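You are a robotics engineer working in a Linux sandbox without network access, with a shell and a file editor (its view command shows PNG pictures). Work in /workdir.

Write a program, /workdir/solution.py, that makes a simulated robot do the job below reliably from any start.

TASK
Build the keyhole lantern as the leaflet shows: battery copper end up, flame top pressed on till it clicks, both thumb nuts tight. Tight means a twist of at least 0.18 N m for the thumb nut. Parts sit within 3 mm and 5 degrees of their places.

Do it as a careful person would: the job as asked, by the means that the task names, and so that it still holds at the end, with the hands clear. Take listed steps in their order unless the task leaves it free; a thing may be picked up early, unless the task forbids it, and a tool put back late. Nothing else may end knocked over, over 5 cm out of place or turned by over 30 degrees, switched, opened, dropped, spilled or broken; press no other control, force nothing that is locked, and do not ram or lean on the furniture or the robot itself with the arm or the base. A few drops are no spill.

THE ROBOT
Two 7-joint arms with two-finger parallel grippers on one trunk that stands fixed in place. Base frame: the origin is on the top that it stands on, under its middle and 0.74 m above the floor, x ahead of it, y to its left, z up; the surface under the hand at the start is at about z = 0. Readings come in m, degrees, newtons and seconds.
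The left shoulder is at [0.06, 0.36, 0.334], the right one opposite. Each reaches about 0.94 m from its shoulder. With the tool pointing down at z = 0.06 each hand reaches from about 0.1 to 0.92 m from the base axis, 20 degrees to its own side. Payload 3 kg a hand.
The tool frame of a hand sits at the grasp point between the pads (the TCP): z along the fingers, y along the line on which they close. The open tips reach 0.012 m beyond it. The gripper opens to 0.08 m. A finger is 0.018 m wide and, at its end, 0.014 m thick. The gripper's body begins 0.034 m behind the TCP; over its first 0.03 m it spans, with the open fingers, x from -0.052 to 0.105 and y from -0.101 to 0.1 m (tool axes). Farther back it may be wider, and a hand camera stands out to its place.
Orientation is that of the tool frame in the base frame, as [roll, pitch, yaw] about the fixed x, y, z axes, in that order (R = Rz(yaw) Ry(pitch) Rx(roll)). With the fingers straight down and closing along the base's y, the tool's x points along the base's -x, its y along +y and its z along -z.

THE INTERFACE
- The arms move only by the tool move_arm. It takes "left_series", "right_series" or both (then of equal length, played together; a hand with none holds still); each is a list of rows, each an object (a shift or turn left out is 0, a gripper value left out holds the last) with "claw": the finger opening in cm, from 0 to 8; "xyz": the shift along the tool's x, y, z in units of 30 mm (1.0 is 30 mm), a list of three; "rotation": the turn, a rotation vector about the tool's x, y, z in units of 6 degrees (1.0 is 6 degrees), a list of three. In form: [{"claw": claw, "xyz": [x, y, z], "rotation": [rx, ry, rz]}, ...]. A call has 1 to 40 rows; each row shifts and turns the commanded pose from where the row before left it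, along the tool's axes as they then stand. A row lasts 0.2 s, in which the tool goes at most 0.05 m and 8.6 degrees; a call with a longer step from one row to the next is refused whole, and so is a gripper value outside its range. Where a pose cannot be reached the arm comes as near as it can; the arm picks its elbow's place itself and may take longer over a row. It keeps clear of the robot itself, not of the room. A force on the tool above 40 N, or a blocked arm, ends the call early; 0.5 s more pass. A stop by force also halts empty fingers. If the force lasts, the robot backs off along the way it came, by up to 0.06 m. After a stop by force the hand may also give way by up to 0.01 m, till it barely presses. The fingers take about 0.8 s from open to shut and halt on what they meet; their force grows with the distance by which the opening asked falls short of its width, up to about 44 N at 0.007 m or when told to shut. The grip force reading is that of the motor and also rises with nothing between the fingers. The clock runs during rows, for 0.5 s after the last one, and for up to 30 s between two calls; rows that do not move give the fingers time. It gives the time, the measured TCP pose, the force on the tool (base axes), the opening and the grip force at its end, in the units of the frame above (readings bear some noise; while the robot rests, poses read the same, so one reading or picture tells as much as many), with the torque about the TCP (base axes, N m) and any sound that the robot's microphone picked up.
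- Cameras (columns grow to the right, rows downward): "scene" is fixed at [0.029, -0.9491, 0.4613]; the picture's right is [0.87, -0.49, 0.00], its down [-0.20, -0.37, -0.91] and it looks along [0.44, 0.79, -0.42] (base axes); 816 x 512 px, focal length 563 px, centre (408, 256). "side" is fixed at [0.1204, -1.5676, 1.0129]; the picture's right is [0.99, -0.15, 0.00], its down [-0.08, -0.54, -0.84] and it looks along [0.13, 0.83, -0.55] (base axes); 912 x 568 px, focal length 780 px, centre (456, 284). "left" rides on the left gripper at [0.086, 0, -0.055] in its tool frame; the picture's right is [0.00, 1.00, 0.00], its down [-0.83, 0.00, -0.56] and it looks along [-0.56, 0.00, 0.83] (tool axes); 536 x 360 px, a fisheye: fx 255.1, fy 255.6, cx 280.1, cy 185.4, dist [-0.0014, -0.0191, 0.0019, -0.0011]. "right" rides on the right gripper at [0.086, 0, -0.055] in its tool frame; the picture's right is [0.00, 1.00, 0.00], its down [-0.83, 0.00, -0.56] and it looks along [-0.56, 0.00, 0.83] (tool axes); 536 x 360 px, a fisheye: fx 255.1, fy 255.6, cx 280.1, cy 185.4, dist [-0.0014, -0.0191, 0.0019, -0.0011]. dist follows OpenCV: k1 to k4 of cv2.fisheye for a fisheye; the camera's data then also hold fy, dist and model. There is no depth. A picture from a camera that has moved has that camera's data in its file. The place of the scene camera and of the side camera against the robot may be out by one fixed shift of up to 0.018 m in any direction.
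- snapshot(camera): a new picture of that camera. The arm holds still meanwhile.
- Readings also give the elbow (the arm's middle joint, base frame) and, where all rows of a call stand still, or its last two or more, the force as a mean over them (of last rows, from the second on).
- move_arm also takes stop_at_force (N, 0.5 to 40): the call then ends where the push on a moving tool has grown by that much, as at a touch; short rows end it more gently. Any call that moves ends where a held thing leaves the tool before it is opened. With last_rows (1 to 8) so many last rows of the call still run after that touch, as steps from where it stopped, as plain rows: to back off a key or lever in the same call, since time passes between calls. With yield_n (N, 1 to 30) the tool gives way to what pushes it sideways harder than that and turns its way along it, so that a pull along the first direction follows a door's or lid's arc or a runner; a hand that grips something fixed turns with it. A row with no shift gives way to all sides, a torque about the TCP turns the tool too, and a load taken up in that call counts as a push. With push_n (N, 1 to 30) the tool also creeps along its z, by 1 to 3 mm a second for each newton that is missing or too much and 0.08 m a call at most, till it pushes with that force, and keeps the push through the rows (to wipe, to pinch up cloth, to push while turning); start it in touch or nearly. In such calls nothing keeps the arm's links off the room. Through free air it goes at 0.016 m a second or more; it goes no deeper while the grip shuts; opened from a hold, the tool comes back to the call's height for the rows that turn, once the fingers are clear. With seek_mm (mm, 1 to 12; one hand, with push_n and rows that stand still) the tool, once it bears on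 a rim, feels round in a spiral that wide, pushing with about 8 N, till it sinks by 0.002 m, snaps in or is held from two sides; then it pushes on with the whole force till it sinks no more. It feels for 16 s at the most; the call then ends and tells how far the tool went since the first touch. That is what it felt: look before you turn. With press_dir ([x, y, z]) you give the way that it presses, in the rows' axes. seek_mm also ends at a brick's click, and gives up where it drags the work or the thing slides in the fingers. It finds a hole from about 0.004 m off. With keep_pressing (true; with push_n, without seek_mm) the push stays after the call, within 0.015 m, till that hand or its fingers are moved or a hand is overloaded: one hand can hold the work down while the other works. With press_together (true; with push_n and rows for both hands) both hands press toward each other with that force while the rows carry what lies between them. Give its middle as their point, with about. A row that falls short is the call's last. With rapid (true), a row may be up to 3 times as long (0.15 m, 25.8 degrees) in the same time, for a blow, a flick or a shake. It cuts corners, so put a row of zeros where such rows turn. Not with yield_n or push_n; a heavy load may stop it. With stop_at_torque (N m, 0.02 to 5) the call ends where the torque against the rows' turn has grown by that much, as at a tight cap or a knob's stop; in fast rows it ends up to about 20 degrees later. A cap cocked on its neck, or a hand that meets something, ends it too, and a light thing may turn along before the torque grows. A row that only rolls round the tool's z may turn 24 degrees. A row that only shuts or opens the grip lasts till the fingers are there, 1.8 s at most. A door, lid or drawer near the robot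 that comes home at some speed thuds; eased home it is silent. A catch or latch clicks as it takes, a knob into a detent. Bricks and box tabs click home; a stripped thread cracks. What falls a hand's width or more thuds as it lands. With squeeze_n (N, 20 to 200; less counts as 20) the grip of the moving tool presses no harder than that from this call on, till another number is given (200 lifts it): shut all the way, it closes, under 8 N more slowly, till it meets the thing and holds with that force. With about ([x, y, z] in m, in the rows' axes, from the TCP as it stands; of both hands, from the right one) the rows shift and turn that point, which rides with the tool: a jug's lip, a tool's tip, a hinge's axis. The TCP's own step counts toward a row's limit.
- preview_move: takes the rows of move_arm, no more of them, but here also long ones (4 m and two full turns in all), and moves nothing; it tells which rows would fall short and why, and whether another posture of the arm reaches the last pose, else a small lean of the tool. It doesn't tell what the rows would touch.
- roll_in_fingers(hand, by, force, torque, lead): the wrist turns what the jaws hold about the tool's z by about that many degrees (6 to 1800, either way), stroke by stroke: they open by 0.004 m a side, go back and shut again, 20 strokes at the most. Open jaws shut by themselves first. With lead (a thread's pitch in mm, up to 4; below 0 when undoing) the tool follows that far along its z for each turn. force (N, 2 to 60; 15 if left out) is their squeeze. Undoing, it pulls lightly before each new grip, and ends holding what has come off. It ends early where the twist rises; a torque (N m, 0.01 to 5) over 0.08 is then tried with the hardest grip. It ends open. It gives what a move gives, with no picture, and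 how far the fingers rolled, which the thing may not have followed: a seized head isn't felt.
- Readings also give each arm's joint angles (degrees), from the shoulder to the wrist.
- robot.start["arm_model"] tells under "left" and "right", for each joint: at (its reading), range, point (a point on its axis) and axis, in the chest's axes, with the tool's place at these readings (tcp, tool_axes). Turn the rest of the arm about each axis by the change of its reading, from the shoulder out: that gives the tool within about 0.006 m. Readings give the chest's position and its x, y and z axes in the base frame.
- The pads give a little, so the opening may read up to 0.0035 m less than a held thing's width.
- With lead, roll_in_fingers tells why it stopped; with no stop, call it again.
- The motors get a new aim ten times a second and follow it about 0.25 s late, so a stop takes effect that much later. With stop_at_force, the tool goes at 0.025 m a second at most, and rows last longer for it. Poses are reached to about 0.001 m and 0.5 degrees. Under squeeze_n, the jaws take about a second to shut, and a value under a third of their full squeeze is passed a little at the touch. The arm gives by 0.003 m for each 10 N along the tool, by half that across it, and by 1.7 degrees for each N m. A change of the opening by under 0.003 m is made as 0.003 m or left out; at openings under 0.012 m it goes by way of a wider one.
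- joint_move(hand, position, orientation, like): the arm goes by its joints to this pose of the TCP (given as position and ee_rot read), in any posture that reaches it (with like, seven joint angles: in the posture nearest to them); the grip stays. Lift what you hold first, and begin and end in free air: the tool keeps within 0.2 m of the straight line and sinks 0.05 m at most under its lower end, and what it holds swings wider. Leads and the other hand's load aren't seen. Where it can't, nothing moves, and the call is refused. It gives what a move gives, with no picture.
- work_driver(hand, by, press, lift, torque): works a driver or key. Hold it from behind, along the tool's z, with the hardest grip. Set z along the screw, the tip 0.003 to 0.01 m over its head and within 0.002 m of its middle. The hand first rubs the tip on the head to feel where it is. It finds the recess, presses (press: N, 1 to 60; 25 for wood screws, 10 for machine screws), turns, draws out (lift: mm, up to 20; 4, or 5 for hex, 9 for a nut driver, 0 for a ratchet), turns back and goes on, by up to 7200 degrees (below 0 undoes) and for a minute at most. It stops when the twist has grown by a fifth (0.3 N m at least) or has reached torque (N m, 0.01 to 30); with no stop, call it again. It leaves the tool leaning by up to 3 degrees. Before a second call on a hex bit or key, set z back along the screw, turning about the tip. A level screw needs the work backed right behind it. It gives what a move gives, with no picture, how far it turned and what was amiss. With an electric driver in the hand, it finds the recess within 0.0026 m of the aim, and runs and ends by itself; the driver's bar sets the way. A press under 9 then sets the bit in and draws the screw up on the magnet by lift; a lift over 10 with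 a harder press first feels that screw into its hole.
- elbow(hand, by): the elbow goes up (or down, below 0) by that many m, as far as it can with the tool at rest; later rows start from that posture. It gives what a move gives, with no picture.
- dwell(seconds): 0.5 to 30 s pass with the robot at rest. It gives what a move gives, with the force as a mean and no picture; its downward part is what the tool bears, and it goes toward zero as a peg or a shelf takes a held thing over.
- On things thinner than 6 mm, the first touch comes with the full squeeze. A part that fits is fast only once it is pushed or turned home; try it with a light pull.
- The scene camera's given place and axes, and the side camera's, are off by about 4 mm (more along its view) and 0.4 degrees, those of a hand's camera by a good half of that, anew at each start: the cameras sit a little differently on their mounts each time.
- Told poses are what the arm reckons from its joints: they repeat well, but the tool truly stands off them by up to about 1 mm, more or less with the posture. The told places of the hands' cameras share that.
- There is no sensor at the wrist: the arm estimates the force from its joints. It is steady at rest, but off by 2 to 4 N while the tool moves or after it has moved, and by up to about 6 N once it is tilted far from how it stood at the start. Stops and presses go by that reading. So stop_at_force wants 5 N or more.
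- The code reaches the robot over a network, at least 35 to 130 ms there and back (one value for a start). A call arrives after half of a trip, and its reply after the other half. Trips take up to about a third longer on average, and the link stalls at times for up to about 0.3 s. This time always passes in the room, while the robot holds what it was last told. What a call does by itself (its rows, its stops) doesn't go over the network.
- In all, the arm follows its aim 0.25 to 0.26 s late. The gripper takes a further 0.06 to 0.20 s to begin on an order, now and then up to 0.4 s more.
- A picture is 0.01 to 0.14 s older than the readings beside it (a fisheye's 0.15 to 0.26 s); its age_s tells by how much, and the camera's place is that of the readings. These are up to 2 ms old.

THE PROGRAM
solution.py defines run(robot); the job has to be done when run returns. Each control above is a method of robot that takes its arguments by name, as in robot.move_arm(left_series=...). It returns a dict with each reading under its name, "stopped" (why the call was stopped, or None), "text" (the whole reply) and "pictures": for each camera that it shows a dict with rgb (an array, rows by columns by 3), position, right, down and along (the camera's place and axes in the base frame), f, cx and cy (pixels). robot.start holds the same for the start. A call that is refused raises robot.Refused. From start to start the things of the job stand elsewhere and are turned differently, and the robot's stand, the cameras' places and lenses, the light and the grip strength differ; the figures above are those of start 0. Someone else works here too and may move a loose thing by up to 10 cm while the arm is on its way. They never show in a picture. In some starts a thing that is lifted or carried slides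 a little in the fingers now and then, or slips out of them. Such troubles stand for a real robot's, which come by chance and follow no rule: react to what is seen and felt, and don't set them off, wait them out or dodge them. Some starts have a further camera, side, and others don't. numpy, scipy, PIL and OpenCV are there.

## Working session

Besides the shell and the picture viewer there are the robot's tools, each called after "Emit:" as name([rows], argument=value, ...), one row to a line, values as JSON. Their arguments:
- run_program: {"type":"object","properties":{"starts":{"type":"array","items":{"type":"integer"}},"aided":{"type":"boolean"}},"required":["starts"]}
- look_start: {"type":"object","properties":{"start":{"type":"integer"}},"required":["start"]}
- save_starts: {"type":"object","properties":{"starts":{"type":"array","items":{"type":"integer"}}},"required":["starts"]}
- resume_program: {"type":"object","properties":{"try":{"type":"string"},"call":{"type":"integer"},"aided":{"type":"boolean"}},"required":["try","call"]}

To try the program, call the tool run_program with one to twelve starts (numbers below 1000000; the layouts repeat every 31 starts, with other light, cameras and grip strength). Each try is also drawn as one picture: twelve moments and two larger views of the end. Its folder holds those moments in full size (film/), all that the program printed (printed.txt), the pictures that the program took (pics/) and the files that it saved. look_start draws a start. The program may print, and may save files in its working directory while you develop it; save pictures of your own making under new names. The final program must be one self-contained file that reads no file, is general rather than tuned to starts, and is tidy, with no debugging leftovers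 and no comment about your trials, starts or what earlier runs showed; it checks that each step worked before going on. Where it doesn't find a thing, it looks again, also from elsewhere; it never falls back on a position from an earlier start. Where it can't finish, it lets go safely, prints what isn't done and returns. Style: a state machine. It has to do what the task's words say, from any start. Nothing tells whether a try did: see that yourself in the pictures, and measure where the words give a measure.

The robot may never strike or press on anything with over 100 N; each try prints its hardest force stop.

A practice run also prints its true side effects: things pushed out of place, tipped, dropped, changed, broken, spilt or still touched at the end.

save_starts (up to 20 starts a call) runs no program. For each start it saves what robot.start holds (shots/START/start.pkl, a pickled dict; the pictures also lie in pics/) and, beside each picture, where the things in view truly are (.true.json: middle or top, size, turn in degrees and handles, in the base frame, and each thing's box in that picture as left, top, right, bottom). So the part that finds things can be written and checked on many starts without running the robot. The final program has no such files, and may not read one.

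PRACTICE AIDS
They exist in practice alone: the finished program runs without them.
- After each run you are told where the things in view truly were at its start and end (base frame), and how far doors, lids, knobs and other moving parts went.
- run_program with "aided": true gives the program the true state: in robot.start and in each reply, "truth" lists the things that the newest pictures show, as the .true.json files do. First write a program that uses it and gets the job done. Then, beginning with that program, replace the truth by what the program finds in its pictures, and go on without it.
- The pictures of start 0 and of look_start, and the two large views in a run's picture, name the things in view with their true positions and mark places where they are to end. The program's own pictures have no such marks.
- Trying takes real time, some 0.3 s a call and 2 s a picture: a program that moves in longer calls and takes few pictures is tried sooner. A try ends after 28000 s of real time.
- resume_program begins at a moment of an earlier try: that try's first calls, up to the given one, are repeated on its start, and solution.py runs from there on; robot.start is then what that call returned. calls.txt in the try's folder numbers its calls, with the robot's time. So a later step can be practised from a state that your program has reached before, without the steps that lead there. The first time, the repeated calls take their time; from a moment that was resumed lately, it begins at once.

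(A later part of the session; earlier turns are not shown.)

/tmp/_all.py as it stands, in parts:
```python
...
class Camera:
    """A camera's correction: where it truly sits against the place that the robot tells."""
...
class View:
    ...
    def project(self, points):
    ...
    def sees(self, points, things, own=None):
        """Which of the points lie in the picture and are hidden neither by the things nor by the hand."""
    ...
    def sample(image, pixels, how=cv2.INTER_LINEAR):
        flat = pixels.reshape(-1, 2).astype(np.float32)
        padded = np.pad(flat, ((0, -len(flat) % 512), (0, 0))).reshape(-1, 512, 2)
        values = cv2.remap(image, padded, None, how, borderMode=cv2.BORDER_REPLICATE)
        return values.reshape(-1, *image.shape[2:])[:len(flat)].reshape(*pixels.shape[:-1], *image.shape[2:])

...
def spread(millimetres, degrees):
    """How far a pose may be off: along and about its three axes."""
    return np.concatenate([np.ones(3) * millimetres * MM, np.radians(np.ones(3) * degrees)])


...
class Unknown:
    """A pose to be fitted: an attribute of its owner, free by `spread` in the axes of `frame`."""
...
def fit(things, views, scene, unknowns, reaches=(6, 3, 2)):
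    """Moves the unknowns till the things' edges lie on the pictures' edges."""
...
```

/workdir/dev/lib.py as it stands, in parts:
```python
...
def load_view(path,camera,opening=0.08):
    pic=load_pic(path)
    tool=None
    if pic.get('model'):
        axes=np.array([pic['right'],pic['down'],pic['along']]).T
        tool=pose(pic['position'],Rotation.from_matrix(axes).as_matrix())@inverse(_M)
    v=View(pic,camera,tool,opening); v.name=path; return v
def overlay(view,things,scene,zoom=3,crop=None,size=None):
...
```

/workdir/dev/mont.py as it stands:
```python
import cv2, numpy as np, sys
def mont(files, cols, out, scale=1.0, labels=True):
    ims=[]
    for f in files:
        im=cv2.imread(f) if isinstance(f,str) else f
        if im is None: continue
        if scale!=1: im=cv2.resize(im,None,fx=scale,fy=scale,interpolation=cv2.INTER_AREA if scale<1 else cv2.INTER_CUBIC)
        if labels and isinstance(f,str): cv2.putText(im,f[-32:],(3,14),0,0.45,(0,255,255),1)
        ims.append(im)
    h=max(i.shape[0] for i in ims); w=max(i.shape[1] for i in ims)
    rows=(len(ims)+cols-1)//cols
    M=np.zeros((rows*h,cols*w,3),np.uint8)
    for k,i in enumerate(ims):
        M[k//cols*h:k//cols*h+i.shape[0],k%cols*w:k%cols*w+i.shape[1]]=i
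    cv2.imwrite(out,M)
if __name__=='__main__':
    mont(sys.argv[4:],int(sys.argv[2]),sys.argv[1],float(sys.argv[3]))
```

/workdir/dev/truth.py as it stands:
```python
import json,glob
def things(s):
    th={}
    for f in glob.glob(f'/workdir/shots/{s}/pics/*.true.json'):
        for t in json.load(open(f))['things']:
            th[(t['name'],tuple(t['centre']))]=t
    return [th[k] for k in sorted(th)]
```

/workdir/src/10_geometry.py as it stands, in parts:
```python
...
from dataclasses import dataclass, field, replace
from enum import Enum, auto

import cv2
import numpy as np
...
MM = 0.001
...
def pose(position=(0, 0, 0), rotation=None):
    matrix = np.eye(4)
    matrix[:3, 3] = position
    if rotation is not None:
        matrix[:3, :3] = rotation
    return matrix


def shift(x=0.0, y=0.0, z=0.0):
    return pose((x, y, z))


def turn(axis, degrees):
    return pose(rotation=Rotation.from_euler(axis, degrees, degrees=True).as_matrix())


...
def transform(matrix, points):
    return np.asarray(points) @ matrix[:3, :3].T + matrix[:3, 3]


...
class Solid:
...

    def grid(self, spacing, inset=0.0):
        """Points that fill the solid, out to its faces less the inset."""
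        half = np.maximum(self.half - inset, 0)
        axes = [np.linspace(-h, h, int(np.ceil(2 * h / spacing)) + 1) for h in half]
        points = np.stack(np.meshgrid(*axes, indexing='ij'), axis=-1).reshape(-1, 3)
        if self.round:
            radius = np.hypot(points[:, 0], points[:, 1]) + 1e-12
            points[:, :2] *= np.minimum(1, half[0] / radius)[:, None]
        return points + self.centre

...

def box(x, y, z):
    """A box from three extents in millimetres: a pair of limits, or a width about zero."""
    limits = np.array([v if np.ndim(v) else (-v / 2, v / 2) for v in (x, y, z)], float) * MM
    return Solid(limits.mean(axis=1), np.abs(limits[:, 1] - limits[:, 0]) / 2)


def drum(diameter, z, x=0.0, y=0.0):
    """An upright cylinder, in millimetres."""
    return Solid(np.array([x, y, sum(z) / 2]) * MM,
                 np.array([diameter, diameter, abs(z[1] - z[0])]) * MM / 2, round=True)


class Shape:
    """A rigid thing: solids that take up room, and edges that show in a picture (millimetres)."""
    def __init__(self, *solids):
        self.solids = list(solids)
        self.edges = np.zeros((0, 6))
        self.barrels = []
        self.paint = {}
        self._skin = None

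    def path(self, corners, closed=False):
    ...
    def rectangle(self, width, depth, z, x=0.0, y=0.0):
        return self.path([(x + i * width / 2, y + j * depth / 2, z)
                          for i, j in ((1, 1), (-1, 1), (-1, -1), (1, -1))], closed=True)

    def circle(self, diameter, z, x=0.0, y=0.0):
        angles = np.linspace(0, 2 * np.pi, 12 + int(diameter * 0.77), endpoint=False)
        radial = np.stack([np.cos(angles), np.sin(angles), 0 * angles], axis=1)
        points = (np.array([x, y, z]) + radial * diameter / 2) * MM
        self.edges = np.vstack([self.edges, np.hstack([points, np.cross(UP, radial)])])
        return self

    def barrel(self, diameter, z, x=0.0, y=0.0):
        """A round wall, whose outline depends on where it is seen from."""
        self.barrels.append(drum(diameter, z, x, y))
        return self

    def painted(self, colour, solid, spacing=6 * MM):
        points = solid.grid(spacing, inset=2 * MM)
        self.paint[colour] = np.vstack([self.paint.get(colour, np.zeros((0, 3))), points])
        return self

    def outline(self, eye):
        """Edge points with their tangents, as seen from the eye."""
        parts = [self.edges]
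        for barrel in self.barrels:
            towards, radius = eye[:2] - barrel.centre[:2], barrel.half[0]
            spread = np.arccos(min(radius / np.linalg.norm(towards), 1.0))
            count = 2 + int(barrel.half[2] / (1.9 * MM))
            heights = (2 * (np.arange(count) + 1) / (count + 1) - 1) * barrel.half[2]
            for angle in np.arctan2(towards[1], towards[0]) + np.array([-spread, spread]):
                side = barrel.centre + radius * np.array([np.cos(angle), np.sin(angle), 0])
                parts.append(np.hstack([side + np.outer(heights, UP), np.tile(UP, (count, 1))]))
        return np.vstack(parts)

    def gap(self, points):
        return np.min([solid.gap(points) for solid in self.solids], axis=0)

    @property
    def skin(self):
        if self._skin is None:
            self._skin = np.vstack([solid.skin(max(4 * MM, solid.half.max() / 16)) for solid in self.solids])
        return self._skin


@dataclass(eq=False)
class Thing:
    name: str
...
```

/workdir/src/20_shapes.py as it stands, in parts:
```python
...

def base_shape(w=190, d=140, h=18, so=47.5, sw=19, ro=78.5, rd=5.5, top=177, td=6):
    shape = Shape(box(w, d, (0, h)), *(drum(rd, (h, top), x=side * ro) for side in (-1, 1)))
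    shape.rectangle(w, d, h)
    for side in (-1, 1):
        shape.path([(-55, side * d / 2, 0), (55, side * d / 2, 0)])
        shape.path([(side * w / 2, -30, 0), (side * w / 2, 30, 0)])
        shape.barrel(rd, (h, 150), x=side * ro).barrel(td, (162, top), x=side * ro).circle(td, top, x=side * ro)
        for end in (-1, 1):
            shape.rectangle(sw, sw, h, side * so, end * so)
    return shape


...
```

View /workdir/view/a.png

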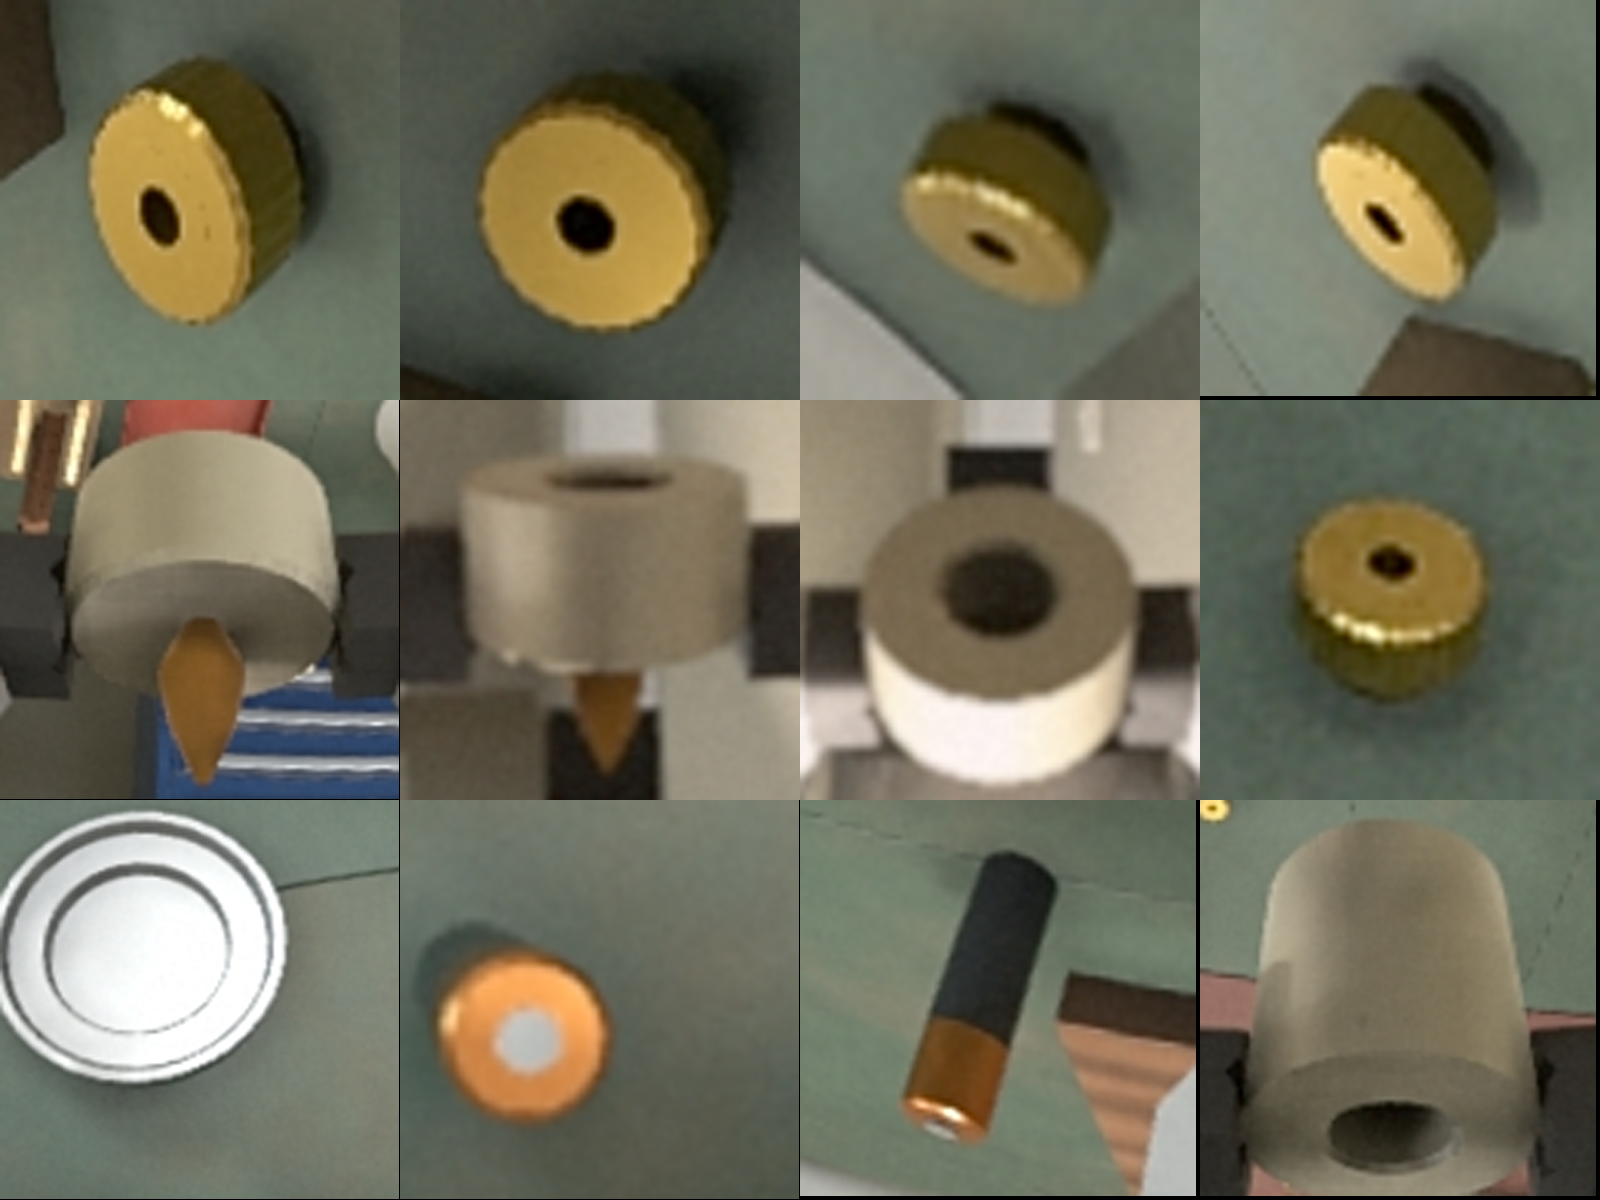

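View /workdir/view/a.png

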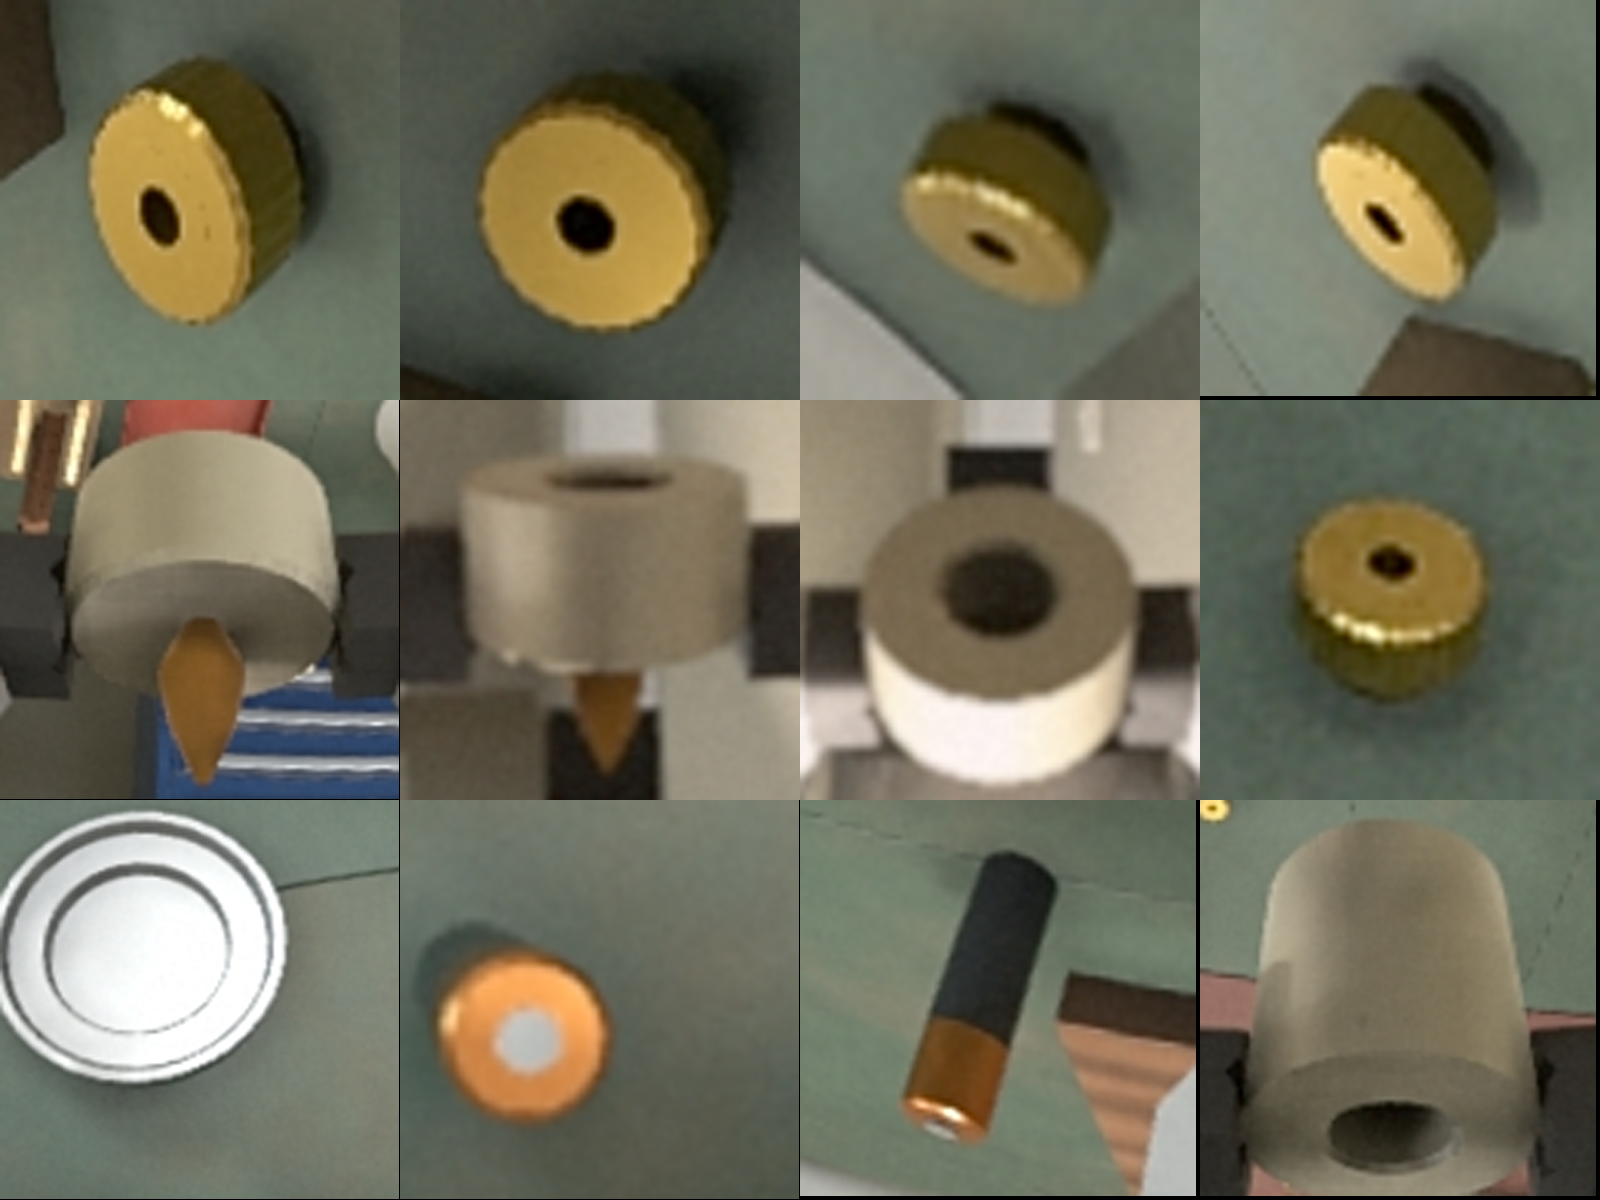

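```bash
cd /workdir && cp src/20_shapes.py dev/old_shapes.py && python3 - <<'E'
s=open('src/10_geometry.py').read()
s=s.replace('''    bore: float = 0.0
''','''    bore: float = 0.0
    colour: str = None
''')
s=s.replace('''def box(x, y, z):''','''def box(x, y, z, colour=None):''').replace('''np.abs(limits[:, 1] - limits[:, 0]) / 2)''','''np.abs(limits[:, 1] - limits[:, 0]) / 2, colour=colour)''')
s=s.replace('''def drum(diameter, z, x=0.0, y=0.0, bore=0.0):''','''def drum(diameter, z, colour=None, x=0.0, y=0.0, bore=0.0):''').replace('True, bore * MM / 2)','True, bore * MM / 2, colour)')
s=s.replace('drum(diameter, z, x, y))','drum(diameter, z, x=x, y=y))')
a=s.index('    def grid(self'); b=s.index('def box(')
s=s[:a]+'''    def skin(self, spacing, inset=0.0):
        """Points spread over the solid's faces, keeping the inset from their borders."""
        def row(half):
            half = max(half - inset, 0.0)
            return np.linspace(-half, half, int(np.ceil(2 * half / spacing)) + 1)

        def ring(radius, heights):
            angles = np.linspace(0, 2 * np.pi, 4 + int(2 * np.pi * radius / spacing), endpoint=False)
            return [(radius * np.cos(angle), radius * np.sin(angle), z) for angle in angles for z in heights]

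        if self.round:
            radius, height = self.half[1:]
            points = [point for wall in {radius, self.bore or radius} for point in ring(wall, row(height))]
            for across in row((radius - self.bore) / 2):
                points += ring((radius + self.bore) / 2 + across, (-height, height))
        else:
            points = [point for face in range(3) for point in itertools.product(
                *((-half, half) if axis == face else row(half) for axis, half in enumerate(self.half)))]
        return np.unique(np.round(points, 6), axis=0) + self.centre


'''+s[b:]
a=s.index('    def painted(self'); b=s.index('    def outline(')
s=s[:a]+s[b:]
s=s.replace('''        self.paint = {}
        self._skin = None
''','')
a=s.index('    @property\n    def skin'); b=s.index('@dataclass(eq=False)\nclass Thing')
s=s[:a]+'''    @cached_property
    def skin(self):
        return np.vstack([solid.skin(max(4 * MM, solid.half.max() / 16)) for solid in self.solids])

    @cached_property
    def paint(self):
        """Points on the outside whose colour is known, and the name of each one's colour."""
        spacing = max(3 * MM, np.ptp(self.skin, axis=0).max() / 16)
        patches = [(solid.skin(spacing, 2.5 * MM), solid.colour) for solid in self.solids if solid.colour]
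        return np.vstack([points for points, _ in patches]), np.array([name for points, name in patches for _ in points])


'''+s[b:]
s=s.replace('from enum import Enum, auto\n','from enum import Enum, auto\nfrom functools import cached_property\n')
open('src/10_geometry.py','w').write(s)
s=open('src/20_shapes.py').read()
s=s[:s.index('def base_shape')]+'''DECK, ROD_X, ROD_TOP, SOCKET = 20.0, 78.2, 177.0, 47.0
SIDES = (-1, 1)


def bench_shape():
    """The wall and the bench top, about the middle of the leaflet's lower edge."""
    shape = Shape(box((194, 400), 3000, (-100, 1500)))
    shape.path([(0, -210.5, 1), (0, 210.5, 1), (147, 210.5, 266.5), (147, -210.5, 266.5)], closed=True)
    for side in SIDES:
        shape.path([(194, side * 280, 0), (194, side * 560, 0)])
    return shape


def base_shape():
    rods = [drum(6, (DECK, ROD_TOP), x=side * ROD_X) for side in SIDES]
    cleats = [box((i * 62, i * 108), (j * 38, j * 83), (0, 10)) for i in SIDES for j in SIDES]
    shape = Shape(box(190, 140, (0, DECK), 'red wood'), *rods, *cleats).rectangle(190, 140, DECK).circle(61, DECK)
    for side in SIDES:
        shape.barrel(5, (DECK, 150), x=side * ROD_X).barrel(6, (162, ROD_TOP), x=side * ROD_X)
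        shape.circle(6, ROD_TOP, x=side * ROD_X)
        for end in SIDES:
            shape.rectangle(19, 19, DECK, side * SOCKET, end * SOCKET)
    return shape


def dish_shape():
    shape = Shape(drum(59, (0, 4), 'steel'), drum(59, (4, 9), 'steel', bore=37), drum(59, (9, 15), bore=53))
    return shape.circle(59, 0).circle(59, 15).circle(55, 15).circle(39, 9).barrel(59, (0, 15))


def body_shape():
    shape = Shape(drum(36, (0, 4), 'wax'), drum(36, (4, 42), 'wax', bore=15))
    return shape.circle(36, 0).circle(36, 42).circle(15, 42).barrel(36, (0, 42))


def battery_shape():
    shape = Shape(drum(14, (0, 33.5), 'black'), drum(14, (33.5, 49), 'copper'), drum(5.4, (49, 50.4)))
    return shape.circle(14, 0).circle(14, 33.5).circle(14, 48.6).circle(5.4, 50.2).barrel(14, (0, 49))


def flame_shape():
    shape = Shape(drum(36, (0, 14), 'wax', bore=15), drum(36, (14, 21), 'wax'), drum(6, (21, 38), 'amber'))
    return shape.circle(36, 0).circle(15, 0).circle(36, 21).barrel(36, (0, 21))


def tube_shape():
    shape = Shape(drum(51, (0, 98), 'amber', bore=45)).barrel(51, (0, 98))
    return shape.circle(51, 0).circle(45, 0).circle(51, 98).circle(45, 98)


def post_shape():
    """Its grooves face +x and +y, and a tenon takes up its lowest 14 mm."""
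    section = [(-12, -12), (12, -12), (12, -4.5), (7, -4.5), (7, 4.5), (12, 4.5),
               (12, 12), (4.5, 12), (4.5, 7), (-4.5, 7), (-4.5, 12), (-12, 12)]
    blocks = (((-12, 7), (-12, 7)), ((0, 12), (-12, -4.5)), ((-12, -4.5), (0, 12)), ((4.5, 12), (4.5, 12)))
    shape = Shape(*(box(x, y, (14, 144), 'dark wood') for x, y in blocks), box(18, 18, (0, 14)))
    shape.path([(x, y, 144) for x, y in section], closed=True).rectangle(24, 24, 14)
    for x, y in section:
        if max(abs(x), abs(y)) == 12:
            shape.path([(x, y, 14), (x, y, 144)])
    return shape


def panel_shape():
    half = [(39.5, 0), (39.5, 128), (32, 128), (21, 118)]
    profile = half + [(-x, z) for x, z in reversed(half)]
    shape = Shape(box(79, 8, (0, 36), 'pale wood'), box(79, 8, (90, 118), 'pale wood'), box(79, 8, (36, 90)),
                  *(box((side * 32, side * 39.5), 8, (118, 128)) for side in SIDES))
    for side in SIDES:
        shape.path([(x, side * 4, z) for x, z in profile], closed=True)
        shape.path([(side * 39.5, -4, 128), (side * 39.5, 4, 128)])
    return shape


def roof_shape():
    shape = Shape(box(190, 140, (0, 12), 'red wood'), box(44, 44, (12, 26)), box(38, 38, (26, 29)))
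    shape.rectangle(190, 140, 0).rectangle(190, 140, 12).rectangle(44, 44, 12).rectangle(44, 44, 26)
    return shape.circle(7.4, 12, x=-ROD_X).circle(7.4, 12, x=ROD_X)


def handle_shape():
    shape = Shape(box(80, 22, (42, 53), 'tan wood')).rectangle(80, 22, 52.5)
    for side in SIDES:
        shape.solids += [box((side * 30, side * 91), 22, (0, 6), 'tan wood'), box((side * 30, side * 40), 22, (6, 42))]
        shape.circle(7, 6, x=side * ROD_X).path([(-30, side * 11, 42), (30, side * 11, 42)])
        for z in (0, 6):
            shape.path([(side * 40, -11, z), (side * 91, -11, z), (side * 91, 11, z), (side * 40, 11, z)])
        for x, y in itertools.product((side * 30, side * 40), (-11, 11)):
            shape.path([(x, y, 6), (x, y, 42)])
    return shape


def nut_shape():
    shape = Shape(drum(16, (0, 5)), drum(26, (5, 16.5), 'brass', bore=6.3)).barrel(26, (5, 16))
    return shape.circle(25.4, 16.6).circle(6.3, 17).circle(26, 5)


def rack_shape():
    return Shape(box(220, 160, (0, 25.6), 'grey wood')).rectangle(220, 160, 25.6).rectangle(220, 160, 0)


def tray_shape():
    shape = Shape(box(160, 104, (0, 3), 'red'))
    for side in SIDES:
        shape.solids += [box(177, (side * 54, side * 60.5), (3, 30)), box((side * 82, side * 88.5), 121, (3, 30))]
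        shape.path([(-70, side * 60.5, 30), (70, side * 60.5, 30)]).path([(side * 88.5, -45, 30), (side * 88.5, 45, 30)])
    return shape


def block_shape():
    return Shape(box(40, 40, (0, 20), 'grey wood')).rectangle(40, 40, 20).rectangle(40, 40, 0).circle(14.5, 20)
'''
open('src/20_shapes.py','w').write(s)
E
cat > dev/world.py <<'E'
from lib import *
SH={k:globals()[k+'_shape']() for k in 'bench base dish body battery flame tube post panel roof handle nut rack tray block'.split()}
def truth_things(s):
    out=[]
    for t in true_things(s):
        k=[k for k in SH if k in t['name']][0]
        out.append(Thing(k,SH[k],shift(t['centre'][0],t['centre'][1],t['foot_top_z'][0])@turn('z',t['yaw'])))
    return out
def survey_views(d):
    cl,cr=Camera(),Camera()
    return [load_view(f,cl if 'left' in f else cr) for f in sorted(glob.glob(f'{d}/pics/*t.png')) if '000_' not in f],cl,cr
E
cat > /tmp/z.py <<'E'
import sys; sys.path.insert(0,'dev')
from world import *
D={}
for s in range(1,11):
    V,cl,cr=survey_views(f'runs/007_start{s}')
    th=truth_things(s%31)
    fit(th,V,th,[Unknown(c,'mount',spread(2.5,0.3)) for c in (cl,cr)])
    posts=[t for t in th if t.name=='post']; c=np.mean([t.pose[:3,3] for t in posts],0)
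    rack=Thing('rack',SH['rack'],pose((c[0],c[1],0),posts[0].pose[:3,:3])@shift(0.054))
    tray=Thing('tray',SH['tray'],rack.pose@shift(0.03,-0.18))
    th+=[rack,tray]
    tb=[]
    for v in V:
        L=np.log(v.rgb+4); F=np.stack([L[...,0]-L[...,1],L[...,2]-L[...,1],L[...,1]],-1)
        P=np.array([(x,y,0) for x in np.arange(0.1,0.5,0.01) for y in np.arange(-0.5,0.5,0.01)]); P=P[v.sees(P,th)]
        f=v.sample(F,v.project(P)); f=f[f[:,0]<np.percentile(f[:,0],60)]; t0=np.median(f,0); tb.append(t0)
        D.setdefault('table',[]).append(f-t0)
        for t in th:
            p,n=t.shape.paint; p=transform(t.pose,p); ok=v.sees(p,th,own=t)&(np.linalg.norm(p-v.pose[:3,3],axis=1)<0.55)
            f=v.sample(F,v.project(p))-t0
            for name in set(n): D.setdefault(name+'/'+t.name,[]).append(f[ok&(n==name)])
    tb=np.array(tb); print(s,tb[:5].mean(0).round(2),tb[:5].std(0).round(2),tb[5:].mean(0).round(2),tb[5:].std(0).round(2))
for k in sorted(D):
    f=np.vstack(D[k]); print(f'{k:20s}',len(f),*[np.percentile(f[:,i],(10,50,90)).round(2) for i in range(3)])
E
python3 /tmp/z.py
```

```text
1 [-0.12 -0.15  4.5 ] [0.01 0.01 0.09] [-0.12 -0.17  4.65] [0.01 0.01 0.06]
2 [-0.1  -0.16  4.61] [0.01 0.   0.07] [-0.13 -0.16  4.55] [0.   0.   0.11]
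3 [-0.19 -0.13  4.45] [0.01 0.01 0.08] [-0.11 -0.16  4.5 ] [0.01 0.01 0.07]
4 [-0.12 -0.16  4.62] [0.01 0.01 0.12] [-0.17 -0.14  4.7 ] [0.01 0.01 0.06]
5 [-0.11 -0.2   4.49] [0.01 0.01 0.11] [-0.1  -0.17  4.64] [0.01 0.   0.06]
6 [-0.1  -0.16  4.36] [0.01 0.01 0.1 ] [-0.09 -0.15  4.67] [0.01 0.01 0.06]
7 [-0.11 -0.15  4.61] [0.01 0.01 0.12] [-0.11 -0.19  4.59] [0.01 0.   0.03]
8 [-0.18 -0.12  4.53] [0.01 0.01 0.13] [-0.06 -0.16  4.59] [0.01 0.01 0.06]
9 [-0.07 -0.2   4.53] [0.01 0.   0.09] [-0.1  -0.17  4.57] [0.01 0.   0.03]
10 [-0.13 -0.16  4.59] [0.01 0.   0.08] [-0.16 -0.12  4.62] [0.   0.   0.11]
amber/flame          1876 [0.3  0.43 0.52] [-0.73 -0.43 -0.17] [-0.05  0.22  0.54]
amber/tube           19176 [0.27 0.52 0.83] [-1.5  -0.59 -0.18] [-1.13 -0.33  0.18]
black/battery        5200 [-0.04  0.04  0.2 ] [-0.18 -0.04  0.02] [-1.52 -0.72 -0.23]
brass/nut            7466 [0.15 0.28 0.37] [-0.94 -0.52 -0.19] [-0.58  0.1   0.76]
copper/battery       3444 [0.21 0.4  0.59] [-0.76 -0.25 -0.09] [-0.94 -0.29  0.44]
dark wood/post       26312 [0.33 0.45 0.54] [-0.37 -0.24 -0.13] [-1.36 -0.81 -0.28]
grey wood/rack       7775 [0.16 0.28 0.32] [-0.26 -0.14 -0.08] [-0.99 -0.32  0.07]
pale wood/panel      16883 [0.23 0.28 0.35] [-0.4  -0.22 -0.14] [-0.63  0.09  0.63]
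red wood/roof        12278 [0.28 0.41 0.47] [-0.17 -0.1  -0.04] [-0.6  -0.14  0.1 ]
red/tray             7191 [0.52 0.71 0.89] [-0.07  0.01  0.06] [-0.86 -0.25  0.04]
steel/dish           9371 [0.04 0.12 0.14] [0.01 0.13 0.16] [-0.31  0.61  0.93]
table                111000 [-0.03  0.    0.02] [-0.03  0.    0.02] [-0.32  0.    0.15]
tan wood/handle      5500 [0.26 0.35 0.41] [-0.33 -0.23 -0.15] [-0.46  0.09  0.49]
wax/body             20054 [0.09 0.15 0.2 ] [-0.16 -0.04  0.03] [-0.42  0.07  0.83]
wax/flame            12574 [0.12 0.17 0.21] [-0.11 -0.03  0.01] [-0.23  0.39  0.8 ]
```

```bash
cd /workdir && cat > /tmp/z.py <<'E'
import sys; sys.path.insert(0,'dev')
from world import *
V,cl,cr=survey_views('runs/007_start9')
th=truth_things(9); fit(th,V,th,[Unknown(c,'mount',spread(2.5,0.3)) for c in (cl,cr)])
sh=Shape(box(1,1,(0,1)))
sh.rectangle(170,56,120,x=0).rectangle(170,56,100,x=0).circle(100,0).circle(100,50)
st=Thing('s',sh,np.eye(4))
foot=Thing('f',Shape(box(1,1,(0,1))).circle(140,0).circle(140,60).circle(115,140).rectangle(130,190,0,x=-90),shift(0.06,-0.36))
ims=[]
for v in (V[3],V[4],V[8],V[9],V[1],V[6]):
    v.rgb=(v.rgb/255)**0.6*255
    ims.append(overlay(v,[st],[],crop=None,zoom=1))
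    c=v.project(np.array([[0.03,0,0.06]]))[0]; x0,y0=np.clip(c-[90,70],0,[356,220]).astype(int)
    o=overlay(v,[st],[],zoom=3)[y0*3:y0*3+420,x0*3:x0*3+540]; ims[-1]=o
ims[4]=overlay(V[7],[foot],[],zoom=2)[:420,:540]; ims[5]=overlay(V[5],[foot],[],zoom=2)[:420,200:740]
mont(ims,3,'view/a.png')
E
python3 /tmp/z.py
```

```text
(no output)
```

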